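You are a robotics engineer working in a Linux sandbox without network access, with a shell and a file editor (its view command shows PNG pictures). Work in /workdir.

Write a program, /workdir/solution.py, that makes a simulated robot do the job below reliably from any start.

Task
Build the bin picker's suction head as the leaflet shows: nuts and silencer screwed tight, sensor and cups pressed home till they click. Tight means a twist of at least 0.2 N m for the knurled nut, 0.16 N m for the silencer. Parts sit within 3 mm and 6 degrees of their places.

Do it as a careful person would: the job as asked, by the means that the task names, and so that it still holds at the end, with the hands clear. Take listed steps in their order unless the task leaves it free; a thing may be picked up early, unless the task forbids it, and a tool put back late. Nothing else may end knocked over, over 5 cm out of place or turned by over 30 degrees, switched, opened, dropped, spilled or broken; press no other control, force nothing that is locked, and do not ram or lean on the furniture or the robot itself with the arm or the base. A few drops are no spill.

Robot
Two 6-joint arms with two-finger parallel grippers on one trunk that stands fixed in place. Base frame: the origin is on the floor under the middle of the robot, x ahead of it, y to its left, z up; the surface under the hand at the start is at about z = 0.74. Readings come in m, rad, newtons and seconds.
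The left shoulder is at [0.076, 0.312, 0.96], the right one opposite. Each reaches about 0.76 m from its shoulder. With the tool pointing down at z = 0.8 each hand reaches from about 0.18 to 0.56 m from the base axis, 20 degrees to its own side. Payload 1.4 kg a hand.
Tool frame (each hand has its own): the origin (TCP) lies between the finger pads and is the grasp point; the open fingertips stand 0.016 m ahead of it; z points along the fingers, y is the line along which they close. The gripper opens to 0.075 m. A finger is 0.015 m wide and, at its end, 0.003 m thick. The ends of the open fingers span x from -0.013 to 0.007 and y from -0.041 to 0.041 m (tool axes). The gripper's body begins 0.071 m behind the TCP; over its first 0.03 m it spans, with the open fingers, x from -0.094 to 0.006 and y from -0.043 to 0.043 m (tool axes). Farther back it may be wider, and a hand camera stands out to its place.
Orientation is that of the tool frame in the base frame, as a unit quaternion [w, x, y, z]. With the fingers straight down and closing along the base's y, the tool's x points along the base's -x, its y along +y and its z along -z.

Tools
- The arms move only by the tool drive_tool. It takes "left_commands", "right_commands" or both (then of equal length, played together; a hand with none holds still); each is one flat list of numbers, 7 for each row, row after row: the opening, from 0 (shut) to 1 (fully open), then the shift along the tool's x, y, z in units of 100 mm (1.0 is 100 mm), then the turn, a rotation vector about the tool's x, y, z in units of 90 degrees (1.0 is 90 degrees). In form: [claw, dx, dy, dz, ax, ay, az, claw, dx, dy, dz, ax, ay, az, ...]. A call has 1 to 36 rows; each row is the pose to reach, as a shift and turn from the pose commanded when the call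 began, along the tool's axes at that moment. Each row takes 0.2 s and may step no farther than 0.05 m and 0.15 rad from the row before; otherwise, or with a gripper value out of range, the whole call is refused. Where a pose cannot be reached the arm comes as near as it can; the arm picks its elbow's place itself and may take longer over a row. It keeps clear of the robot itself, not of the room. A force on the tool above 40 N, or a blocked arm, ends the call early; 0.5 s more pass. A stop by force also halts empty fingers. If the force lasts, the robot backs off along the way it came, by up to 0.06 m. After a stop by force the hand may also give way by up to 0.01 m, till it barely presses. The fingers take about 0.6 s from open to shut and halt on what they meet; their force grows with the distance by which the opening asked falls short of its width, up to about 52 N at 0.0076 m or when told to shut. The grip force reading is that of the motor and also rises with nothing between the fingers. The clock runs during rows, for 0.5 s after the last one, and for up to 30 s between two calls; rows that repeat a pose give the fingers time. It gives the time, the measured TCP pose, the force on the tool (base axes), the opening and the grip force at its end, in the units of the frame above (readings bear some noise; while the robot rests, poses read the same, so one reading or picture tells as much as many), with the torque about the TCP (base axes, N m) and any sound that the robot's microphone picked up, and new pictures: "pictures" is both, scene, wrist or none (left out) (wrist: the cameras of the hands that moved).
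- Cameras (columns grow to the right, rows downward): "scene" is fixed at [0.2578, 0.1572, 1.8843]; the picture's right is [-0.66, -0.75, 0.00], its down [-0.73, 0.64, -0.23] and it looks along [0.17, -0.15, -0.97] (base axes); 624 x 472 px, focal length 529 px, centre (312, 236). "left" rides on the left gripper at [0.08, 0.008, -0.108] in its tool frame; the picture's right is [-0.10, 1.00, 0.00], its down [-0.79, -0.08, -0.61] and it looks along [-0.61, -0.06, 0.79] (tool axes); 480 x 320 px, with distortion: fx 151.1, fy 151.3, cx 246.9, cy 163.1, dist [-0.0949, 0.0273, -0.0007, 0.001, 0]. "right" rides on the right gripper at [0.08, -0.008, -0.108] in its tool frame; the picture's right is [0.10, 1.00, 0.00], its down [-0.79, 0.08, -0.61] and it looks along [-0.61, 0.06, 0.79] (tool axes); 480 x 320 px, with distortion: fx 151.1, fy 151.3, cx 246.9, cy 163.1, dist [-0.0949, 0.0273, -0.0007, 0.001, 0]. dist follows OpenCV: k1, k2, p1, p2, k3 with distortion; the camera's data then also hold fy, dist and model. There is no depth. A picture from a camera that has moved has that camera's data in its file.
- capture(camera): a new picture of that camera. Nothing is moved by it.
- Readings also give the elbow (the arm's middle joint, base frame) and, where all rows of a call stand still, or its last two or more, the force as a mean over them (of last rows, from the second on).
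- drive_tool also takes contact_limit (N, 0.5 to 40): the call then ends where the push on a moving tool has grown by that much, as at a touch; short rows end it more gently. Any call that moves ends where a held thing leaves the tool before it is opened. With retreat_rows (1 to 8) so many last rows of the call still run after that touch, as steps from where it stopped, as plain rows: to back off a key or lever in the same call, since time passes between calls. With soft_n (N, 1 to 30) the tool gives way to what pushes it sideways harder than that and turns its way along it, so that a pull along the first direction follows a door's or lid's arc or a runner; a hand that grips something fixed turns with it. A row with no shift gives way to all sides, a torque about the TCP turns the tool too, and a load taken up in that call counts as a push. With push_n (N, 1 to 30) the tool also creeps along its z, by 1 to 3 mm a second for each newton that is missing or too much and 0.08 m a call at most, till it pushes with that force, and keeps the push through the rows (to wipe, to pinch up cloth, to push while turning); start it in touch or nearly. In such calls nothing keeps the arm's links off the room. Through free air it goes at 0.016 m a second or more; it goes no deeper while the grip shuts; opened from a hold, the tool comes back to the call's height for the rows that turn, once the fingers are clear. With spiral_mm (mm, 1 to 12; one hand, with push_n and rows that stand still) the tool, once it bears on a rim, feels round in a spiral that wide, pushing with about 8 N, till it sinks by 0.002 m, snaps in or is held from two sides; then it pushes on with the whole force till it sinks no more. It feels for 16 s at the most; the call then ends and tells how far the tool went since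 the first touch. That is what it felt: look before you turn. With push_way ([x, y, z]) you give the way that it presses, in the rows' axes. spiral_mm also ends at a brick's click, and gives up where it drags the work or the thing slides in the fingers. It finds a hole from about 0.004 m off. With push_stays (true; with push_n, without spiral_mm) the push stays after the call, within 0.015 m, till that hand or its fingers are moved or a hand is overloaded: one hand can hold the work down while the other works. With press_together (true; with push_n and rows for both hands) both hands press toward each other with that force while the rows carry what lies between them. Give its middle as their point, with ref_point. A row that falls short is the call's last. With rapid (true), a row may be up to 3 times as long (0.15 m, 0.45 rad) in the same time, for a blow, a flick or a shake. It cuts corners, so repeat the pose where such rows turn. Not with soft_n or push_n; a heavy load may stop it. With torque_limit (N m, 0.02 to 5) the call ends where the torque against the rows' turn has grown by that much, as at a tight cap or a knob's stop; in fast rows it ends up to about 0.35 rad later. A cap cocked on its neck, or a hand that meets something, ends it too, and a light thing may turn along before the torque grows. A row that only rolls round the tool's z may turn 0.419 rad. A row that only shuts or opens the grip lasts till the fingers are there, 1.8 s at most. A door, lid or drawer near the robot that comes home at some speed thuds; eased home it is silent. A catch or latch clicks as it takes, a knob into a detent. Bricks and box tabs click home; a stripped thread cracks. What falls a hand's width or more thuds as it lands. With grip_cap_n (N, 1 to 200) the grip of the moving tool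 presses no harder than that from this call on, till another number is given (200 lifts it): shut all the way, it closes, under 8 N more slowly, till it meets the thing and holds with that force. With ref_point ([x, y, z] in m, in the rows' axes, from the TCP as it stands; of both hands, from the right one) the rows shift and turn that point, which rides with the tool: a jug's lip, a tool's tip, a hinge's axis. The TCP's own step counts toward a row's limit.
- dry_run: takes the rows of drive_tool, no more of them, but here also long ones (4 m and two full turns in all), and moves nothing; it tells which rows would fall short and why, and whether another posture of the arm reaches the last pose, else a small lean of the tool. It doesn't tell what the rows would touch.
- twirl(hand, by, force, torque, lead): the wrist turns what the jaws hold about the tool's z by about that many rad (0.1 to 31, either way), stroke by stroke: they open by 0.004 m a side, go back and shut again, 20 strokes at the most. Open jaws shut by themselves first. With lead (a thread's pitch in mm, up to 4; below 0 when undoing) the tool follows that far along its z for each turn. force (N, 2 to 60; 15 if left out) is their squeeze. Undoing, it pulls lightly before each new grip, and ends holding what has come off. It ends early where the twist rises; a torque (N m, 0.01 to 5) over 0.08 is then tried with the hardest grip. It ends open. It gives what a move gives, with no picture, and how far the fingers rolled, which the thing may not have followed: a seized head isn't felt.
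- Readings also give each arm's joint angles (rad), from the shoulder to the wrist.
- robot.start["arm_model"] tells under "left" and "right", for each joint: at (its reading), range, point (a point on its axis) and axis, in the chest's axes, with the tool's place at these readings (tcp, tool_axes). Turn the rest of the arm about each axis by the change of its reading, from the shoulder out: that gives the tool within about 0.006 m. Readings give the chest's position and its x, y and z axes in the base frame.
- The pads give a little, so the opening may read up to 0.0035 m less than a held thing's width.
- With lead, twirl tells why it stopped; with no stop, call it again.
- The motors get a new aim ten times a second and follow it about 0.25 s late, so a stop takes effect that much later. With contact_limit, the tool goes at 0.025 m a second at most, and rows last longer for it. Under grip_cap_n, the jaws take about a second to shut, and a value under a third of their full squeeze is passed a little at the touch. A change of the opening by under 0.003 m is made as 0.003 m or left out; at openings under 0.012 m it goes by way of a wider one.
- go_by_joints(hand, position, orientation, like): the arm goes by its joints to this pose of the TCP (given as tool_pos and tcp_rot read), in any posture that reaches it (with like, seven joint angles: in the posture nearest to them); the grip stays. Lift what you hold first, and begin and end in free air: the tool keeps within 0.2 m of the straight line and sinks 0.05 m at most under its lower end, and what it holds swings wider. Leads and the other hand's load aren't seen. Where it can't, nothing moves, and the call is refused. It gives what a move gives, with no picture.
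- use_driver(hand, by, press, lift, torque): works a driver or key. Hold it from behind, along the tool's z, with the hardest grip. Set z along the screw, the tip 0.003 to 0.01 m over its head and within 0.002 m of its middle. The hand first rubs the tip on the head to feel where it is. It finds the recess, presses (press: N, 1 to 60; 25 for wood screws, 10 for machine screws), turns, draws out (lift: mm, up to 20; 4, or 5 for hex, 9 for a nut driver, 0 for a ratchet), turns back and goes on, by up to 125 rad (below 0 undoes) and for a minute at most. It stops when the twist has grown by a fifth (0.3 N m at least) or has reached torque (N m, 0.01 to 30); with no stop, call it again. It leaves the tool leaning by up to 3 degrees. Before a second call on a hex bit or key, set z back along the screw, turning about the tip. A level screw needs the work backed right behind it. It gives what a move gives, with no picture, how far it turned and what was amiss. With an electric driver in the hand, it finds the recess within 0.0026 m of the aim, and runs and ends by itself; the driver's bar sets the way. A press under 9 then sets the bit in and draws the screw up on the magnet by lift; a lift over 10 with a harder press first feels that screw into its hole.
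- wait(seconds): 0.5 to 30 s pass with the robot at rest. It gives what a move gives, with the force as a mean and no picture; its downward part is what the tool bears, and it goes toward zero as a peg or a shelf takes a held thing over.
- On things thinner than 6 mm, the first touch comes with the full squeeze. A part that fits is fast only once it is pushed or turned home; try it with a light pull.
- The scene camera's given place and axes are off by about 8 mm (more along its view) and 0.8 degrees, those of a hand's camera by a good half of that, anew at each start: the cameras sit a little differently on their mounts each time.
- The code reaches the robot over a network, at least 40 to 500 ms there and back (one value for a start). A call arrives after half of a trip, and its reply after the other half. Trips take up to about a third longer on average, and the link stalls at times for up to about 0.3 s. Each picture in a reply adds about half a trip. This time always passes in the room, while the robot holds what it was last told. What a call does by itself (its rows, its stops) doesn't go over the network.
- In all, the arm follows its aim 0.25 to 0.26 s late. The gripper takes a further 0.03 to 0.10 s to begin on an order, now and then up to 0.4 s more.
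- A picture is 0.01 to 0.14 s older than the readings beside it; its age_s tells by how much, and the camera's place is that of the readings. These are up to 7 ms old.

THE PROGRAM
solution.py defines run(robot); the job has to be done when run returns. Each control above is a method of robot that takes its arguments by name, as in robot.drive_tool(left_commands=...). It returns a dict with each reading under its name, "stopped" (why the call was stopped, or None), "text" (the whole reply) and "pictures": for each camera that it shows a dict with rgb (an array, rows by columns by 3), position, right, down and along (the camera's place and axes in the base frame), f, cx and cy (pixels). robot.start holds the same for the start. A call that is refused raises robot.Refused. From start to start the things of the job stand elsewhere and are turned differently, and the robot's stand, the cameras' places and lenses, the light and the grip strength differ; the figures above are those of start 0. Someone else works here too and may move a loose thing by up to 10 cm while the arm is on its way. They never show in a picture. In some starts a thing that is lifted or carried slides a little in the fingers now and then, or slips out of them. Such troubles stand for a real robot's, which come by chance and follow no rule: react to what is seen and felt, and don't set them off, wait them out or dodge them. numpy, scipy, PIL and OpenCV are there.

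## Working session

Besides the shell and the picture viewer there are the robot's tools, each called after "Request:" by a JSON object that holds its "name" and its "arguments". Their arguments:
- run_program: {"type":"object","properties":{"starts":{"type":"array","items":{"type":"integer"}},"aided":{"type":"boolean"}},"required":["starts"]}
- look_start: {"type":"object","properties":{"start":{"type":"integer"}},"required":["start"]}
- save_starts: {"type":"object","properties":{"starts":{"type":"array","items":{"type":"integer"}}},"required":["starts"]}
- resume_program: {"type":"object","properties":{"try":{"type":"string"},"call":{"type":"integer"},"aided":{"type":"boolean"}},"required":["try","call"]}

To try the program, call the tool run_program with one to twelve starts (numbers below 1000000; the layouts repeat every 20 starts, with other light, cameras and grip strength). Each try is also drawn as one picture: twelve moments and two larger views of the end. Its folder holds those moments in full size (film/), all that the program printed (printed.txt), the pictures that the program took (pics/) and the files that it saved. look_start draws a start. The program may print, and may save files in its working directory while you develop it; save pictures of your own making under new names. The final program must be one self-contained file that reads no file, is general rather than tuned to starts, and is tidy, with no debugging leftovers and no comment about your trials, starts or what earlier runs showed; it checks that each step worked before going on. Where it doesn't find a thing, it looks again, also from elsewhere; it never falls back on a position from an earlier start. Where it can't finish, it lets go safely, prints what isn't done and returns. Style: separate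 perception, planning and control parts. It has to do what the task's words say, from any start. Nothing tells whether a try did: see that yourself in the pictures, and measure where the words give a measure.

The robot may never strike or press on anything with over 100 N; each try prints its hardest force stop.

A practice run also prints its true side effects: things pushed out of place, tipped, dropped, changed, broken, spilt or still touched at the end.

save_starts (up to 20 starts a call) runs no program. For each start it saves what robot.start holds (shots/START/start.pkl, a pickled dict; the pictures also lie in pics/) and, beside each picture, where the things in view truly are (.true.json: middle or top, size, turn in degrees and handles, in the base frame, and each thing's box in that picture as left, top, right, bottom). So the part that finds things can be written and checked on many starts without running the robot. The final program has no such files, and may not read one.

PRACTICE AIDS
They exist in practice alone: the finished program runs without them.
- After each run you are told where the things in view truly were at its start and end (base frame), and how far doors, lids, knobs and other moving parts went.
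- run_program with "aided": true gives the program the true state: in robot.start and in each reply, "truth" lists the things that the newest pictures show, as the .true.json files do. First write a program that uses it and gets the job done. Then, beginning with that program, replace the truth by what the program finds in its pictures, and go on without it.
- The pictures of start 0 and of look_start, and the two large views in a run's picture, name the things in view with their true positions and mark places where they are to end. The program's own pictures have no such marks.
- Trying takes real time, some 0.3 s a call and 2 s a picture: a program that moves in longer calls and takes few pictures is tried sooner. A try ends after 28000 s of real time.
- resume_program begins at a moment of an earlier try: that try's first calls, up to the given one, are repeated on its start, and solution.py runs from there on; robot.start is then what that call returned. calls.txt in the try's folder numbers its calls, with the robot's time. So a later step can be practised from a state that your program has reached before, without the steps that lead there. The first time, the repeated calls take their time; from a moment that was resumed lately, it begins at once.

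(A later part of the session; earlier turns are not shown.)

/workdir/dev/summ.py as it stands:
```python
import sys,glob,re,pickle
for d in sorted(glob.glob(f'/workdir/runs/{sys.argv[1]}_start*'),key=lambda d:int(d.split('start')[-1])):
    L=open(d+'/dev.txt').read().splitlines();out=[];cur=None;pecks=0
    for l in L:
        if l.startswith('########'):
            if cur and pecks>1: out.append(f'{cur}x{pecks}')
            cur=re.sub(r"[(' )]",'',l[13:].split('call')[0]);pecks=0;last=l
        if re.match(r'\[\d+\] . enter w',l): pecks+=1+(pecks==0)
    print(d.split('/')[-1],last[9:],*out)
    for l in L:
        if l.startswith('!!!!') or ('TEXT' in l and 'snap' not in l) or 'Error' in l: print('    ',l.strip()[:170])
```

```bash
cd /workdir && python3 dev/summ.py 024 && grep -h "tighten" runs/024_start*/dev.txt | awk '{print $1,$2,$(NF-6),$(NF-5),$(NF-4),$(NF-3)}' | head -0; for s in 0 1 6 8 9 12 13 14 16 17; do echo "s$s: $(grep -E 'tighten|####.*(nut|silencer|sensor)' runs/024_start$s/dev.txt | sed -E 's/.*Mz=([-0-9.]+).*/\1/; s/#+ fit \(.([a-z]+).*/|\1/' | tr '\n' ' ')"; done
```

```text
024_start0 end call 376 t=1130 cpu=65 real=1214 smallcup,-20x2
024_start1 end call 394 t=1193 cpu=70 real=1254 smallcup,-20x5
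024_start6 end call 382 t=1383 cpu=95 real=1345 nut,-104x3 smallcup,-20x2 largecup,-60x2
     !!!! [340] Trying again, as the small cup is not where it was.
     !!!! [345] Trying again, as the small cup is not where it was.
     !!!! [350] Trying again, as the small cup is not where it was.
024_start8 end call 384 t=1159 cpu=64 real=1181 nut,-104x4
     TEXT ['stopped in row 8 (right hand): the held thing left the tool; the commanded pose is now the measured one']
     !!!! [173] Trying again, as the right arm was stopped: stopped in row 8 (right hand): the held thing left the tool; the commanded pose is now the measured one.
024_start9 end call 399 t=1220 cpu=67 real=1276 filter,60x3 smallcup,-20x3
024_start12 end call 386 t=1124 cpu=67 real=1161
024_start13 end call 373 t=1268 cpu=69 real=1293
024_start14 end call 397 t=1304 cpu=95 real=1334 largecup,60x3
     !!!! [359] Trying again, as the small cup is not where it was.
024_start16 end call 430 t=1431 cpu=87 real=1389 smallcup,20x4 largecup,60x4
     !!!! [375] Trying again, as the small cup is not where it was.
024_start17 end call 422 t=1230 cpu=71 real=1317 smallcup,-20x5 largecup,60x3
     TEXT ['stopped in row 9 (left hand): the held thing left the tool; the commanded pose is now the measured one']
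     !!!! [79] Trying again, as the left arm was stopped: stopped in row 9 (left hand): the held thing left the tool; the commanded pose is now the measured one.
s0: |nut -0.06 0.23 0.32 0.30 0.36 0.42 |nut 0.03 0.16 0.25 0.31 0.35 0.45 |silencer 0.00 0.53 |sensor 
s1: |nut 0.07 0.17 0.20 0.25 0.40 |nut -0.07 0.22 0.26 0.28 0.38 0.45 |silencer 0.00 0.32 0.20 0.45 |sensor 
s6: |nut 0.07 0.33 0.44 |nut -0.05 0.22 0.38 0.43 |silencer 0.03 0.20 0.30 0.43 |sensor 
s8: |nut 0.07 0.31 0.39 0.51 |nut |nut -0.04 0.31 0.35 0.32 |silencer 0.00 0.18 0.30 0.34 0.27 |sensor 
s9: |nut -0.06 0.26 0.31 0.35 0.47 |nut -0.05 0.24 0.31 0.34 0.34 |silencer -0.05 0.25 0.31 0.29 0.30 |sensor 
s12: |nut -0.01 0.31 0.33 0.42 |nut -0.08 0.32 0.35 0.36 |silencer 0.00 0.24 0.32 0.48 |sensor 
s13: |nut 0.04 0.23 0.28 0.39 |nut 0.01 0.22 0.29 0.31 0.44 |silencer -0.03 0.24 0.29 0.34 0.32 |sensor 
s14: |nut 0.02 0.34 0.46 |nut -0.06 0.28 0.43 |silencer -0.08 0.79 |sensor 
s16: |nut -0.06 0.38 0.31 0.38 |nut -0.08 0.24 0.38 0.43 |silencer -0.03 0.20 0.29 0.30 0.65 |sensor 
s17: |nut |nut 0.00 0.20 0.33 0.37 0.56 |nut -0.06 0.28 0.30 0.36 0.43 |silencer 0.03 0.23 0.20 0.25 0.31 0.59 |sensor 
```

```bash
cd /workdir && cat src/a_geometry.py src/b_models.py src/c_tracking.py
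```

```text
"""Builds the bin picker's suction head with two arms, guided by their wrist cameras.

Lengths are in millimetres, angles in radians unless named otherwise, poses are 4 x 4 matrices
in the robot's base frame.
"""
import cv2
import numpy as np
from scipy.spatial import ConvexHull
from scipy.spatial.transform import Rotation

DEG = np.pi / 180
UP = np.array([0.0, 0.0, 1.0])
TABLE = 740.0


class Trouble(Exception):
    """A step did not work."""


class Stopped(Trouble):
    """An arm did not get to the end of its move."""


class Lost(Trouble):
    """A thing is no longer at the place where it was believed to be."""

    def __init__(self, message, place):
        super().__init__(message)
        self.place = place


# ======================================================================================
# Geometry
# ======================================================================================

def rot(vector):
    return cv2.Rodrigues(np.asarray(vector, float))[0]


def rotvec(matrix):
    return Rotation.from_matrix(matrix).as_rotvec()


def pose(place=(0, 0, 0), axes=np.eye(3)):
    T = np.eye(4)
    T[:3, :3], T[:3, 3] = axes, place
    return T


def inverse(T):
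    return pose(-T[:3, :3].T @ T[:3, 3], T[:3, :3].T)


def carry(T, points):
    return np.asarray(points, float) @ T[:3, :3].T + T[:3, 3]


def shifted(T, shift):
    return pose(T[:3, 3] + shift, T[:3, :3])


def twisted(T, twist, pivot=None):
    """T turned by twist[3:] about the pivot (its own origin by default), then shifted by twist[:3]."""
    pivot = T[:3, 3] if pivot is None else pivot
    R = rot(twist[3:])
    return pose(pivot + R @ (T[:3, 3] - pivot) + twist[:3], R @ T[:3, :3])


def turned(T, angle, pivot):
    """T turned about the vertical through the pivot."""
    return twisted(T, np.r_[0, 0, 0, 0, 0, angle], pivot)


def difference(A, B):
    """The twist that takes B to A."""
    return np.r_[A[:3, 3] - B[:3, 3], rotvec(A[:3, :3] @ B[:3, :3].T)]


def norm(vector):
    return float(np.linalg.norm(vector))


def wrap(angle):
    return (angle + np.pi) % (2 * np.pi) - np.pi


def yaw_of(T):
    return np.arctan2(-T[0, 1], T[1, 1])


def tilt_of(T):
    return np.arccos(np.clip(T[2, 2], -1, 1))


def tool_axes(heading, lean):
    """Fingers down, leaning forward along the heading, with the jaws closing level."""
    return rot(UP * heading) @ rot([0, -lean, 0]) @ np.diag([-1.0, 1.0, -1.0])


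def between(A, B, step, turn):
    """Poses along the straight way from A (left out) to B."""
    twist = difference(B, A)
    n = int(max(1, np.ceil(norm(twist[:3]) / step), np.ceil(norm(twist[3:]) / turn)))
    return [twisted(A, twist * k / n) for k in range(1, n + 1)]


# ======================================================================================
# Shapes of the things. A shape has bounding planes (if it is solid) and yields edges as seen
# from an eye: points, their tangents, outward directions, a tint and whether each one shows.
# A tint is the mix of red, green and blue that is higher inside the edge than outside it.
# ======================================================================================

TINTS = dict(blue=(-1, 0, 1), red=(1, -1.4, 0), white=(0, 0, 1), green=(-1, 0.5, -0.2), yellow=(0, 1, -1),
             amber=(0, 0.2, -1), dark=(-1, 0, 0), brass=(0.4, -0.2, -1), hole=(-0.3, -0.5, -0.7),
             bright=(0.3, 0.4, 0.4), grey=(-1, 0, 1), rim=(1, -0.4, 0), pale=(0, 1, 0))


def circle(n):
    angle = (np.arange(n) + 0.5) * 2 * np.pi / n
    outward = np.c_[np.cos(angle), np.sin(angle), np.zeros(n)]
    return outward, np.cross(UP, outward)


def segment(a, b, outward, tint, n, shows=True):
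    way = b - a
    return (a + np.outer((np.arange(n) + 0.5) / n, way), np.tile(way / norm(way), (n, 1)),
            np.tile(outward, (n, 1)), tint, np.full(n, shows))


class Block:
    def __init__(self, low, high, tint=None, crease=None, foot=True):
        self.low, self.high = np.array(low, float), np.array(high, float)
        self.tint, self.crease, self.foot = tint, crease, foot
        self.planes = np.r_[np.c_[np.eye(3), -self.high], np.c_[-np.eye(3), self.low]]
        self.top = self.high[2]

    def edges(self, eye):
        found, axes = [], np.eye(3)
        for a in range(3 if self.tint else 0):
            b, c = (a + 1) % 3, (a + 2) % 3
            length = self.high[a] - self.low[a]
            for sb, sc in ((-1, -1), (-1, 1), (1, -1), (1, 1)):
                start = self.low.copy()
                start[b] = self.high[b] if sb > 0 else self.low[b]
                start[c] = self.high[c] if sc > 0 else self.low[c]
                faces = int((eye[b] - start[b]) * sb > 0) + int((eye[c] - start[c]) * sc > 0)
                upper = a != 2 and start[2] == self.top
                outward, n = sb * axes[b] + sc * axes[c], int(np.clip(length / 6, 2, 44))
                if faces == 1 and (upper or self.foot):
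                    found.append(segment(start, start + length * axes[a], outward, self.tint, n))
                elif faces == 2 and upper and self.crease:
                    found.append(segment(start, start + length * axes[a], outward * [1, 1, -1], self.crease, n))
        return found


class Round:
    """An upright cylinder or cone."""

    def __init__(self, y, z0, z1, r0, r1=None, tint=None, foot=False, cap=True, n=20):
        self.centre = np.array([0.0, y, 0.0])
        self.z0, self.top, self.r0, self.r1 = z0, z1, r0, r0 if r1 is None else r1
        self.tint, self.foot, self.cap = tint, foot, cap
        self.slope = (self.r0 - self.r1) / (z1 - z0)
        self.outward, self.tangent = circle(n)
        around = circle(16)[0][:, :2]
        sides = np.c_[around, np.full(16, self.slope), -around[:, 1] * y - 0.99 * r0 - self.slope * z0]
        self.planes = np.r_[sides / np.hypot(1, self.slope), [[0, 0, 1, -z1], [0, 0, -1, z0]]]

    def edges(self, eye):
        if not self.tint:
            return []
        eye, found = eye - self.centre, []
        for z, r, up, wanted in ((self.top, self.r1, 1, self.cap), (self.z0, self.r0, -1, self.foot)):
            if wanted:
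                rim = self.outward * r + UP * z
                facing = ((eye - rim) * (self.outward + self.slope * UP)).sum(1) > 0
                found.append((rim + self.centre, self.tangent, self.outward + up * UP, self.tint,
                              facing != ((eye[2] - z) * up > 0)))
        graze = (self.r0 - self.slope * (eye[2] - self.z0)) / max(np.hypot(eye[0], eye[1]), 1e-6)
        for side in (-1, 1) if abs(graze) < 1 else ():
            angle = np.arctan2(eye[1], eye[0]) + side * np.arccos(graze)
            out = np.array([np.cos(angle), np.sin(angle), 0])
            found.append(segment(self.centre + out * self.r0 + UP * self.z0, self.centre + out * self.r1 + UP * self.top,
                                 out, self.tint, int(np.clip((self.top - self.z0) / 2.5, 2, 8))))
        return found


class Ring:
    """A level circle on a face (tint inside, or outside if inward) or round a wall (tint away from wall's sign)."""
    planes = None

    def __init__(self, y, z, r, tint, inward=False, wall=0, n=20):
        self.outward, self.tangent = circle(n)
        self.points = self.outward * r + [0, y, z]
        self.tint, self.inward, self.wall = tint, inward, wall

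    def edges(self, eye):
        sight = eye - self.points
        if self.wall:
            facing = (sight * self.outward).sum(1) > 0.25 * np.linalg.norm(sight[:, :2], axis=1)
            return [(self.points, self.tangent, np.tile(UP * self.wall, (len(sight), 1)), self.tint, facing)]
        return [(self.points, self.tangent, -self.outward if self.inward else self.outward, self.tint, sight[:, 2] > 0)]


class Line:
    planes = None

    def __init__(self, a, b, outward, tint, n):
        self.edge = segment(np.array(a, float), np.array(b, float), outward, tint, n)

    def edges(self, eye):
        return [self.edge]


class Hull:
    def __init__(self, points):
        self.planes = np.unique(np.round(ConvexHull(np.array(points, float)).equations, 6), axis=0)

    def edges(self, eye):
        return []


# Every model has its origin at the middle of its foot and its long side along y.
DECK = 64.0
POCKETS = (-60, -20, 20, 60)
STUDS = (-104, 104)
STUD_TOP = DECK + 30
PORT, PORT_TOP = 160, DECK + 7.6
SOCKET = -160
RACK_SLOTS = (-105, -63, -21, 21, 63, 105)

MODELS = {
    'manifold': [Block((-26.6, -181.7, 34.4), (26.6, 181.7, DECK), 'blue'),
                 *[Ring(y, DECK, 9.3, 'hole') for y in POCKETS], Ring(SOCKET, DECK, 9.1, 'hole'),
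                 *[Round(y, DECK, STUD_TOP, 4) for y in STUDS],
                 Round(PORT, DECK, PORT_TOP, 10.7, tint='brass'), Ring(PORT, PORT_TOP, 6.7, 'dark'),
                 Block((-55, -81, 0), (55, 81, 5)), Round(0, 5, 34.4, 30), Block((-8, 181, 40), (8, 206, 57))],
    'rack': [Block((-25.7, -127.6, 0), (25.7, 127.6, 4), 'dark'),
             Block((-15.1, -120, 4), (15.1, 120, 11.9), 'dark', 'bright', foot=False)],
    'tray': [Block((-25.9, -115.1, 0), (25.9, 115.1, 5.1), 'dark')],
    'gasket': [Block((-28, -120, 0), (28, 120, 4), 'red'), *[Ring(y, 4, 10.3, 'rim', True, n=28) for y in POCKETS],
               *[Ring(y, 4, 4.5, 'rim', True, n=16) for y in STUDS]],
    'plate': [Block((-27.9, -120.2, 0), (27.9, 120.2, 16.2), 'white'), *[Ring(y, 16.2, 4.4, 'hole', n=12) for y in STUDS],
              *[Round(y, 19.2, 30, 4, tint='brass', n=8) for y in POCKETS],
              *[Round(y, 16.2, 19.2, 6, tint='brass', foot=True, n=12) for y in POCKETS]],
    'filter': [Round(0, 0, 3.6, 8.6, tint='hole', foot=True, cap=False), Ring(0, 3.6, 8.6, 'bright', wall=-1),
               Round(0, 3.6, 22.3, 8.8, tint='pale', cap=False), Ring(0, 22.3, 8.6, 'bright', wall=1),
               Round(0, 22.3, 26, 8.8, 7.8, tint='hole')],
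    'nozzle': [Round(0, 0, 40, 6.4, tint='brass', n=12), Ring(0, 40.5, 2.8, 'dark', n=10)],
    'sensor': [Round(0, 0, 37, 8.8), Round(0, 37, 44.3, 8.7, tint='yellow'), Ring(0, 37, 8.7, 'yellow', wall=-1),
               Ring(0, 44.4, 5.3, 'yellow', True, n=12)],
    'nut': [Round(0, 0, 4, 9), Round(0, 4, 15.3, 13.8, tint='grey', n=14), Ring(0, 15, 13.3, 'bright', wall=-1),
            Ring(0, 16.4, 8.9, 'brass'), Ring(0, 16.1, 4.2, 'dark', n=10)],
    'silencer': [Round(0, 0, 33, 15.7, tint='hole', foot=True), Round(0, 33, 35.5, 15.7, 14.3, tint='hole'),
                 Ring(0, 36, 10.9, 'rim')],
    'large cup': [Round(0, 0, 11, 8.8, tint='green', foot=True, cap=False), Round(0, 13, 33, 16),
                  Round(0, 33, 34, 18, tint='green', n=28)],
    'small cup': [Round(0, 0, 11, 8.8, tint='amber', foot=True, cap=False), Round(0, 13, 33, 12),
                  Round(0, 33, 34, 13.6, tint='amber', n=28)],
}


HALF_LENGTHS = {'manifold': 200, 'rack': 128, 'tray': 115, 'gasket': 120, 'plate': 120}
FIXTURES = ('manifold', 'rack', 'tray')


class Thing:
    def __init__(self, kind, T, shapes=None):
        self.kind, self.T = kind, T
        self.shapes = MODELS[kind] if shapes is None else shapes
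        self.rest = T           # where it was last taken from
        self.fitted = False     # it sits on the manifold

    @property
    def place(self):
        return self.T[:3, 3]

    @property
    def long(self):
        return self.kind in HALF_LENGTHS

    @property
    def height(self):
        return max(shape.top for shape in self.shapes if shape.planes is not None)


# The gripper in its tool frame. A finger's sections: z, back edge's x, thickness.
FINGER = ((16, -5, 3), (-4, -19, 5.6), (-16, -27, 8.4), (-30, -37, 15), (-46, -55, 21), (-66, -92, 23))
FINGER_FRONT = 7.0


def gripper_solids(width, margin=1.5):
    solids = [Block((-96, -47, -200), (8, 47, -60))]
    for side in (-1, 1):
        for sections in (FINGER[:3], FINGER[2:5], FINGER[4:]):
            solids.append(Hull([(x, side * (width / 2 + y), z + margin * (z > 0)) for z, back, thick in sections
                                for x in (back - margin, FINGER_FRONT + margin) for y in (-margin / 2, thick + margin)]))
    return solids


def finger_outline(width):
    """The fingers' edges as their own camera sees them."""
    lines = []
    for side in (-1, 1):
        outer = [(FINGER_FRONT, side * (width / 2 + y), z)
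                 for y, z in ((2.52, 14), (3.95, 6), (5.61, -4), (8.37, -16), (14.73, -30))]
        inner = [(x, side * width / 2, z) for x, z in ((-4.58, 14.5), (-14.29, 4), (-24.66, -12), (-35.82, -30))]
        lines += [Line(a, b, (0, side, 0), 'dark', 5) for a, b in zip(outer, outer[1:])]
        lines += [Line(a, b, (0, -side, 0), 'dark', 5) for a, b in zip(inner, inner[1:])]
        lines.append(Line((6, side * (width / 2 + 0.5), 16), (6, side * (width / 2 + 2), 16), UP, 'dark', 2))
    return lines


def gripper_points(width):
    """Points all over the fingers, the gripper's body and the camera, for clearance checks."""
    z, back, thick = np.array(FINGER[::-1], float).T
    points = []
    for level in (16, 13, 10, 6, 2, -3, -9, -16, -24, -33, -44, -55, -66):
        for x in np.linspace(np.interp(level, z, back), FINGER_FRONT, 4 if level > 0 else 7):
            points += [(x, side * (width / 2 + y), level) for side in (-1, 1) for y in (0, np.interp(level, z, thick))]
    points += [(x, y, level) for x in np.linspace(-94, 8, 8) for y in np.linspace(-45, 45, 7) for level in (-66, -100)]
    points += [(x, y, level) for x in (30, 50, 65, 80, 96) for y in (-24, -8, 8, 24) for level in (-96 - 10 * (x < 60), -125)]
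    return np.array(points, float)


# ======================================================================================
# Perception: fitting the models' edges to the pictures
# ======================================================================================

def picture_pose(picture):
    axes = np.array([picture['right'], picture['down'], picture['along']]).T
    return pose(np.array(picture['position']) * 1000, Rotation.from_matrix(axes).as_matrix())


class View:
    """A picture and the pose of its camera; doubt is how far that may be off, as a twist about the pivot."""

    def __init__(self, picture, T, doubt=(0,) * 6, pivot=None, gain=1.0, riders=()):
        self.picture = picture
        self.image = picture['rgb'].astype(np.float32) * np.float32(gain)
        self.T, self.expected, self.doubt = T, T, np.array(doubt, float)
        self.pivot = T[:3, 3] if pivot is None else pivot
        self.riders = list(riders)      # solids that move with the camera: (shapes, pose in its frame)
        self.reading = None             # what the arm read as the picture was taken

    @property
    def eye(self):
        return self.T[:3, 3]

    def project(self, points, T=None):
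        """Pixels of the points, and which of them lie in the picture."""
        T, lens = self.T if T is None else T, self.picture
        local = (points - T[:3, 3]) @ T[:3, :3]
        x, y = local[:, :2].T / np.maximum(local[:, 2], 0.1)
        r = np.minimum(x * x + y * y, 9)
        k1, k2, p1, p2, k3 = lens.get('dist', np.zeros(5))
        radial = 1 + r * (k1 + r * (k2 + r * k3))
        u = (x * radial + 2 * p1 * x * y + p2 * (r + 2 * x * x)) * lens['f'] + lens['cx']
        v = (y * radial + p1 * (r + 2 * y * y) + 2 * p2 * x * y) * lens.get('fy', lens['f']) + lens['cy']
        rows, columns = self.image.shape[:2]
        return np.c_[u, v], (local[:, 2] > 15) & (r < 4.5) & (u > 3) & (u < columns - 4) & (v > 3) & (v < rows - 4)

    def colours(self, pixels):
        pixels = np.atleast_3d(pixels.T).T.astype(np.float32) if pixels.ndim == 2 else pixels.astype(np.float32)
        return cv2.remap(self.image, pixels[..., 0], pixels[..., 1], cv2.INTER_CUBIC, borderMode=cv2.BORDER_REPLICATE)

    def hidden(self, points, things):
        """Which points lie behind the things or behind what rides with the camera."""
        behind = np.zeros(len(points), bool)
        length = np.linalg.norm(points - self.eye, axis=1)
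        for shapes, T in [(t.shapes, t.T) for t in things] + [(s, self.T @ T) for s, T in self.riders]:
            eye, sight = carry(inverse(T), self.eye), (points - self.eye) @ T[:3, :3]
            for planes in (shape.planes for shape in shapes if shape.planes is not None):
                rate = sight @ planes[:, :3].T
                reach = -(planes[:, :3] @ eye + planes[:, 3] + 0.3) / np.where(np.abs(rate) < 1e-9, 1e-9, rate)
                enter, leave = np.where(rate < 0, reach, 0).max(1), np.where(rate >= 0, reach, 9).min(1)
                behind |= (enter < leave) & (enter < 1 - 1 / length)
        return behind


class Edges:
    """The edge points of some things that a view should show."""

    def __init__(self, view, things, others=()):
        rows = [np.zeros((0, 13))]
        for k, thing in enumerate(things):
            R, eye = thing.T[:3, :3], carry(inverse(thing.T), view.eye)
            for points, tangent, outward, tint, shows in (e for shape in thing.shapes for e in shape.edges(eye)):
                rows.append(np.c_[carry(thing.T, points), tangent @ R.T, outward @ R.T,
                                  np.tile(np.r_[TINTS[tint], k], (len(points), 1))][shows])
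        rows = np.vstack(rows)
        rows = rows[view.project(rows[:, :3])[1]]
        rows = rows[~view.hidden(rows[:, :3], [*things, *others])]
        self.view, self.points, self.tint, self.owner = view, rows[:, :3], rows[:, 9:12], rows[:, 12].astype(int)
        self.pixels = view.project(self.points)[0]
        along = view.project(self.points + 0.1 * rows[:, 3:6])[0] - self.pixels
        out = view.project(self.points + 0.1 * rows[:, 6:9])[0] - self.pixels
        normal = along[:, ::-1] * [1, -1] / (np.linalg.norm(along, axis=1, keepdims=True) + 1e-12)
        self.normal = normal * np.where((normal * out).sum(1) < 0, -1, 1)[:, None]

    def seek(self, reach):
        """How far along each normal the edge lies in the picture (pixels), and how sharp it is there."""
        if not len(self.points):
            return np.zeros(0), np.zeros(0)
        step = 0.25
        s = np.arange(-reach - 1, reach + 1.01, step)
        line = self.pixels[:, None] + s[None, :, None] * self.normal[:, None]
        across = (self.normal[:, ::-1] * [1, -1])[:, None]
        colours = sum(self.view.colours(line + k * across) for k in (-0.6, 0, 0.6)) / 3
        light = np.minimum(0.35 + colours.mean((1, 2)) / 130, 1)
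        profile = (colours * self.tint[:, None]).sum(2) / light[:, None]
        fall, s = (profile[:, :-6] - profile[:, 6:]) / (6 * step), s[3:-3]
        peak = (fall[:, 1:-1] >= fall[:, :-2]) & (fall[:, 1:-1] > fall[:, 2:])
        merit = np.where(peak, fall[:, 1:-1], 0) * np.exp(-0.5 * (s[1:-1] / reach) ** 2)
        i, j = np.arange(len(fall)), merit.argmax(1) + 1
        a, b, c = fall[i, j - 1], fall[i, j], fall[i, j + 1]
        return s[j] + step * np.clip(0.5 * (a - c) / np.minimum(a - 2 * b + c, -1e-6), -1, 1), b * (merit.max(1) > 0)

    def gradient(self):
        """Pixels along each normal per millimetre that the point moves."""
        return np.stack([((self.view.project(self.points + 0.1 * axis)[0] - self.pixels) * self.normal).sum(1) / 0.1
                         for axis in np.eye(3)], axis=1)

    def contrast(self, pixels, blur=1.0):
        """Mean evidence (0 to 1) for the edges lying at each of several sets of pixels."""
        step = self.view.colours(pixels - blur * self.normal) - self.view.colours(pixels + blur * self.normal)
        return np.clip((step * self.tint).sum(2) / 40, -0.3, 1).mean(1)


def fit(views, things, doubts, reaches=(5, 3, 2, 1.5), others=(), hinge=(0, 0, 0), steady=False):
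    """Moves the cameras, and the things that have a doubt, till the edges match the pictures.

    Things turn about the hinge in their own frame. Returns, for each thing, how many of its edge points were matched and how many should show.
    """
    movers = list(views) + [thing for thing in things if thing in doubts]
    doubt = np.concatenate([view.doubt * (not steady) for view in views] + [doubts[thing] for thing in movers[len(views):]])
    starts = [view.expected for view in views] + [thing.T for thing in movers[len(views):]]
    anchors = [carry(inverse(view.expected), view.pivot) for view in views] + [hinge] * (len(movers) - len(views))
    free = doubt > 0
    for reach in reaches:
        pivots = [carry(mover.T, anchor) for mover, anchor in zip(movers, anchors)]
        slopes, offsets, sharpness, owners = [], [], [], []
        for v, view in enumerate(views):
            edges = Edges(view, things, others)
            pull, slope = edges.gradient(), np.zeros((len(edges.points), len(doubt)))
            for m, mover in enumerate(movers):
                if m == v or m >= len(views):
                    sign = -1.0 if m == v else (edges.owner == things.index(mover))[:, None]
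                    slope[:, 6 * m:6 * m + 6] = sign * np.c_[pull, np.cross(edges.points - pivots[m], pull)]
            for store, value in zip((slopes, offsets, sharpness, owners), (slope, *edges.seek(reach), edges.owner)):
                store.append(value)
        slope, offset, sharp, owner = (np.concatenate(x) for x in (slopes, offsets, sharpness, owners))
        slope = slope[:, free] * doubt[free]
        gone = np.concatenate([np.r_[pivot - carry(start, anchor), difference(mover.T, start)[3:]]
                               for mover, start, anchor, pivot in zip(movers, starts, anchors, pivots)])[free] / doubt[free]
        change, noise = np.zeros(free.sum()), max(0.6, reach / 3)
        for _ in range(8):
            weight = np.clip((sharp - 4) / 14, 0, 1) / noise ** 2 / (1 + ((slope @ change - offset) / (0.6 * noise)) ** 2)
            change = np.linalg.solve((slope.T * weight) @ slope + np.eye(len(change)), (slope.T * weight) @ offset - gone)
        twists = np.zeros(len(doubt))
        twists[free] = change * doubt[free]
        for mover, twist, pivot in zip(movers, twists.reshape(-1, 6), pivots):
            mover.T = twisted(mover.T, twist, pivot)
    matched = (sharp > 5) & (np.abs(slope @ change - offset) < 0.8)
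    return {thing: (int(matched[owner == k].sum()), int((owner == k).sum())) for k, thing in enumerate(things)}


def share(support, least=10):
    matched, shown = support
    return matched / max(shown, least)


def swing_camera(view, things, span):
    """Turns the camera, by up to span, to where the things' edges match best."""
    for span, n in ((span, 6), (span / 5, 2)):
        edges = Edges(view, things)
        if not len(edges.points):
            return
        steps = np.linspace(-span, span, 2 * n + 1)
        options = [view.T @ pose(axes=rot([a, b, c])) for a in steps for b in steps for c in steps[::2]]
        pixels = np.array([view.project(edges.points, T)[0] for T in options])
        view.T = options[int(np.argmax(edges.contrast(pixels, 1 + 15 * span)))]


def agreement(support):
    """The share of edge points that matched, but for one thing that may have been moved; none if a fixture is amiss."""
    total = np.sum(list(support.values()), axis=0)
    if any(thing.kind in FIXTURES and counts[1] > max(total[1] / 5, 40) and share(counts) < 0.45 for thing, counts in support.items()):
        return 0.0
    moved = [counts for thing, counts in support.items() if thing.kind not in FIXTURES and share(counts) < 0.3]
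    return max(share(total - counts, 60) for counts in [(0, 0), *moved])


def align(view, things, doubts, spans):
    """Fits the view's pose, and the things that have a doubt, from swings of several spans till the edges match.

    Returns how well they agree, each thing's counts and each thing's pose as fitted.
    """
    before, tries = {thing: thing.T for thing in things}, []
    for span in spans:
        view.T = view.expected
        if span:
            swing_camera(view, things, span)
        support = fit([view], things, doubts, (8, 5, 3, 2, 1.5) if span else (5, 3, 2, 1.5))
        tries.append((agreement(support), support, {thing: thing.T for thing in things}, view.T))
        for thing in things:
            thing.T = before[thing]
        if tries[-1][0] > 0.7:
            break
    quality, support, found, view.T = max(tries, key=lambda result: result[0])
    return quality, support, found


def fit_mount(pictures, mount, width, gain):
    """The camera's pose on the gripper, from where it shows the fingers."""
    fingers = Thing('fingers', pose(), finger_outline(width))
    views = [View(picture, mount, gain=gain) for picture in pictures]
    fit(views, [fingers], {fingers: (8, 8, 8, 0, 0, 0)}, (10, 8, 5, 3, 2, 1.5))
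    return inverse(fingers.T) @ mount


# ======================================================================================
# Perception: finding things by their colours
# ======================================================================================

PALETTE = dict(table=(140, 100, 64), blue=(25, 70, 130), red=(210, 70, 45), white=(200, 190, 175), dark=(45, 43, 40),
               green=(45, 140, 55), yellow=(215, 160, 25))
# A kind's colour, and the width, length and mean height of the patch that it shows in that colour.
PATCHES = {'manifold': ('blue', 54, 363, 62), 'gasket': ('red', 56, 240, 3), 'plate': ('white', 60, 240, 9),
           'rack': ('dark', 54, 255, 5), 'tray': ('dark', 52, 230, 4),
           'large cup': ('green', 36, 36, 28), 'small cup': ('yellow', 28, 28, 28),
           'nut': ('white', 28, 28, 13), 'silencer': ('dark', 36, 36, 20),
           'sensor': ('yellow', 18, 18, 42), 'nozzle': ('yellow', 14, 14, 35), 'filter': ('dark', 20, 20, 20)}


def hue(colours):
    log = np.log(np.maximum(colours, 0) + 14.0)
    return log - 0.6 * log.mean(-1, keepdims=True)


def table_gain(views):
    """The gain on red, green and blue that gives the table its usual colour in these views."""
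    points = np.array([(x, y, TABLE) for x in range(300, 650, 10) for y in range(-450, 450, 10)], float)
    colours = []
    for view in views:
        pixels, inside = view.project(points)
        colours.append(view.colours(pixels)[0][inside & ~view.hidden(points, [])])
    gain = np.array(PALETTE['table']) / np.maximum(np.median(np.vstack(colours), axis=0), 10)
    return np.clip(gain / gain[1], 0.75, 1.3) * np.clip(gain[1], 0.5, 2)


class Chart:
    """The colours in a view, laid out on the table's plane; what the things hide is left blank."""
    STEP = 3.0

    def __init__(self, view, things=()):
        x, y = np.meshgrid(np.arange(200, 800, self.STEP), np.arange(-660, 660, self.STEP))
        self.eye, self.points = view.eye, np.dstack([x, y, np.full_like(x, TABLE)])
        pixels, inside = view.project(self.points.reshape(-1, 3))
        self.known = (inside & ~view.hidden(self.points.reshape(-1, 3), [])).reshape(x.shape)
        seen = hue(view.colours(pixels.reshape(*x.shape, 2)))
        self.labels = np.argmin([((seen - hue(np.array(colour))) ** 2).sum(2) for colour in PALETTE.values()], axis=0)
        self.labels[view.hidden(self.points.reshape(-1, 3), things).reshape(x.shape)] = -1

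    def guesses(self, kind, floor, count):
        """Scores and poses of the patches that look most like such a thing standing at that height."""
        colour, width, length, height = PATCHES[kind]
        scale = (self.eye[2] - TABLE) / (self.eye[2] - floor - height)
        evidence = (((self.labels == list(PALETTE).index(colour)) - 0.5) * self.known).astype(np.float32)
        reach = int((length / 2 + 20) * scale / self.STEP)
        x, y = np.mgrid[-reach:reach + 1, -reach:reach + 1][::-1] * self.STEP / scale
        yaws, scores = np.arange(-90, 90, 4) * DEG if length > width else [0.0], []
        for yaw in yaws:
            across, along = np.abs(x * np.cos(yaw) + y * np.sin(yaw)), np.abs(y * np.cos(yaw) - x * np.sin(yaw))
            outside = np.maximum(across - width / 2, along - length / 2) if length > width else np.hypot(x, y) - width / 2
            core = (np.hypot(x, y) < 7.5) & (kind == 'nut')
            inner, band = (outside < 0) & ~core, (outside > 2) & (outside < 12)
            kernel = inner / inner.sum() - (band + 3 * core) / (band + 3 * core).sum()
            scores.append(cv2.filter2D(evidence, -1, kernel.astype(np.float32)))
        score, turn, found = np.max(scores, axis=0), np.argmax(scores, axis=0), []
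        while len(found) < count and score.max() > 0.12:
            peak = np.unravel_index(score.argmax(), score.shape)
            place = self.eye + (self.points[peak] - self.eye) / scale
            if np.hypot(place[0], abs(place[1]) - 250) < 720:
                found.append((score[peak], pose(np.r_[place[:2], floor], rot(UP * yaws[turn[peak]]))))
            score[np.linalg.norm(self.points - self.points[peak], axis=2) < 0.4 * (width + length) * scale] = 0
        return found
```

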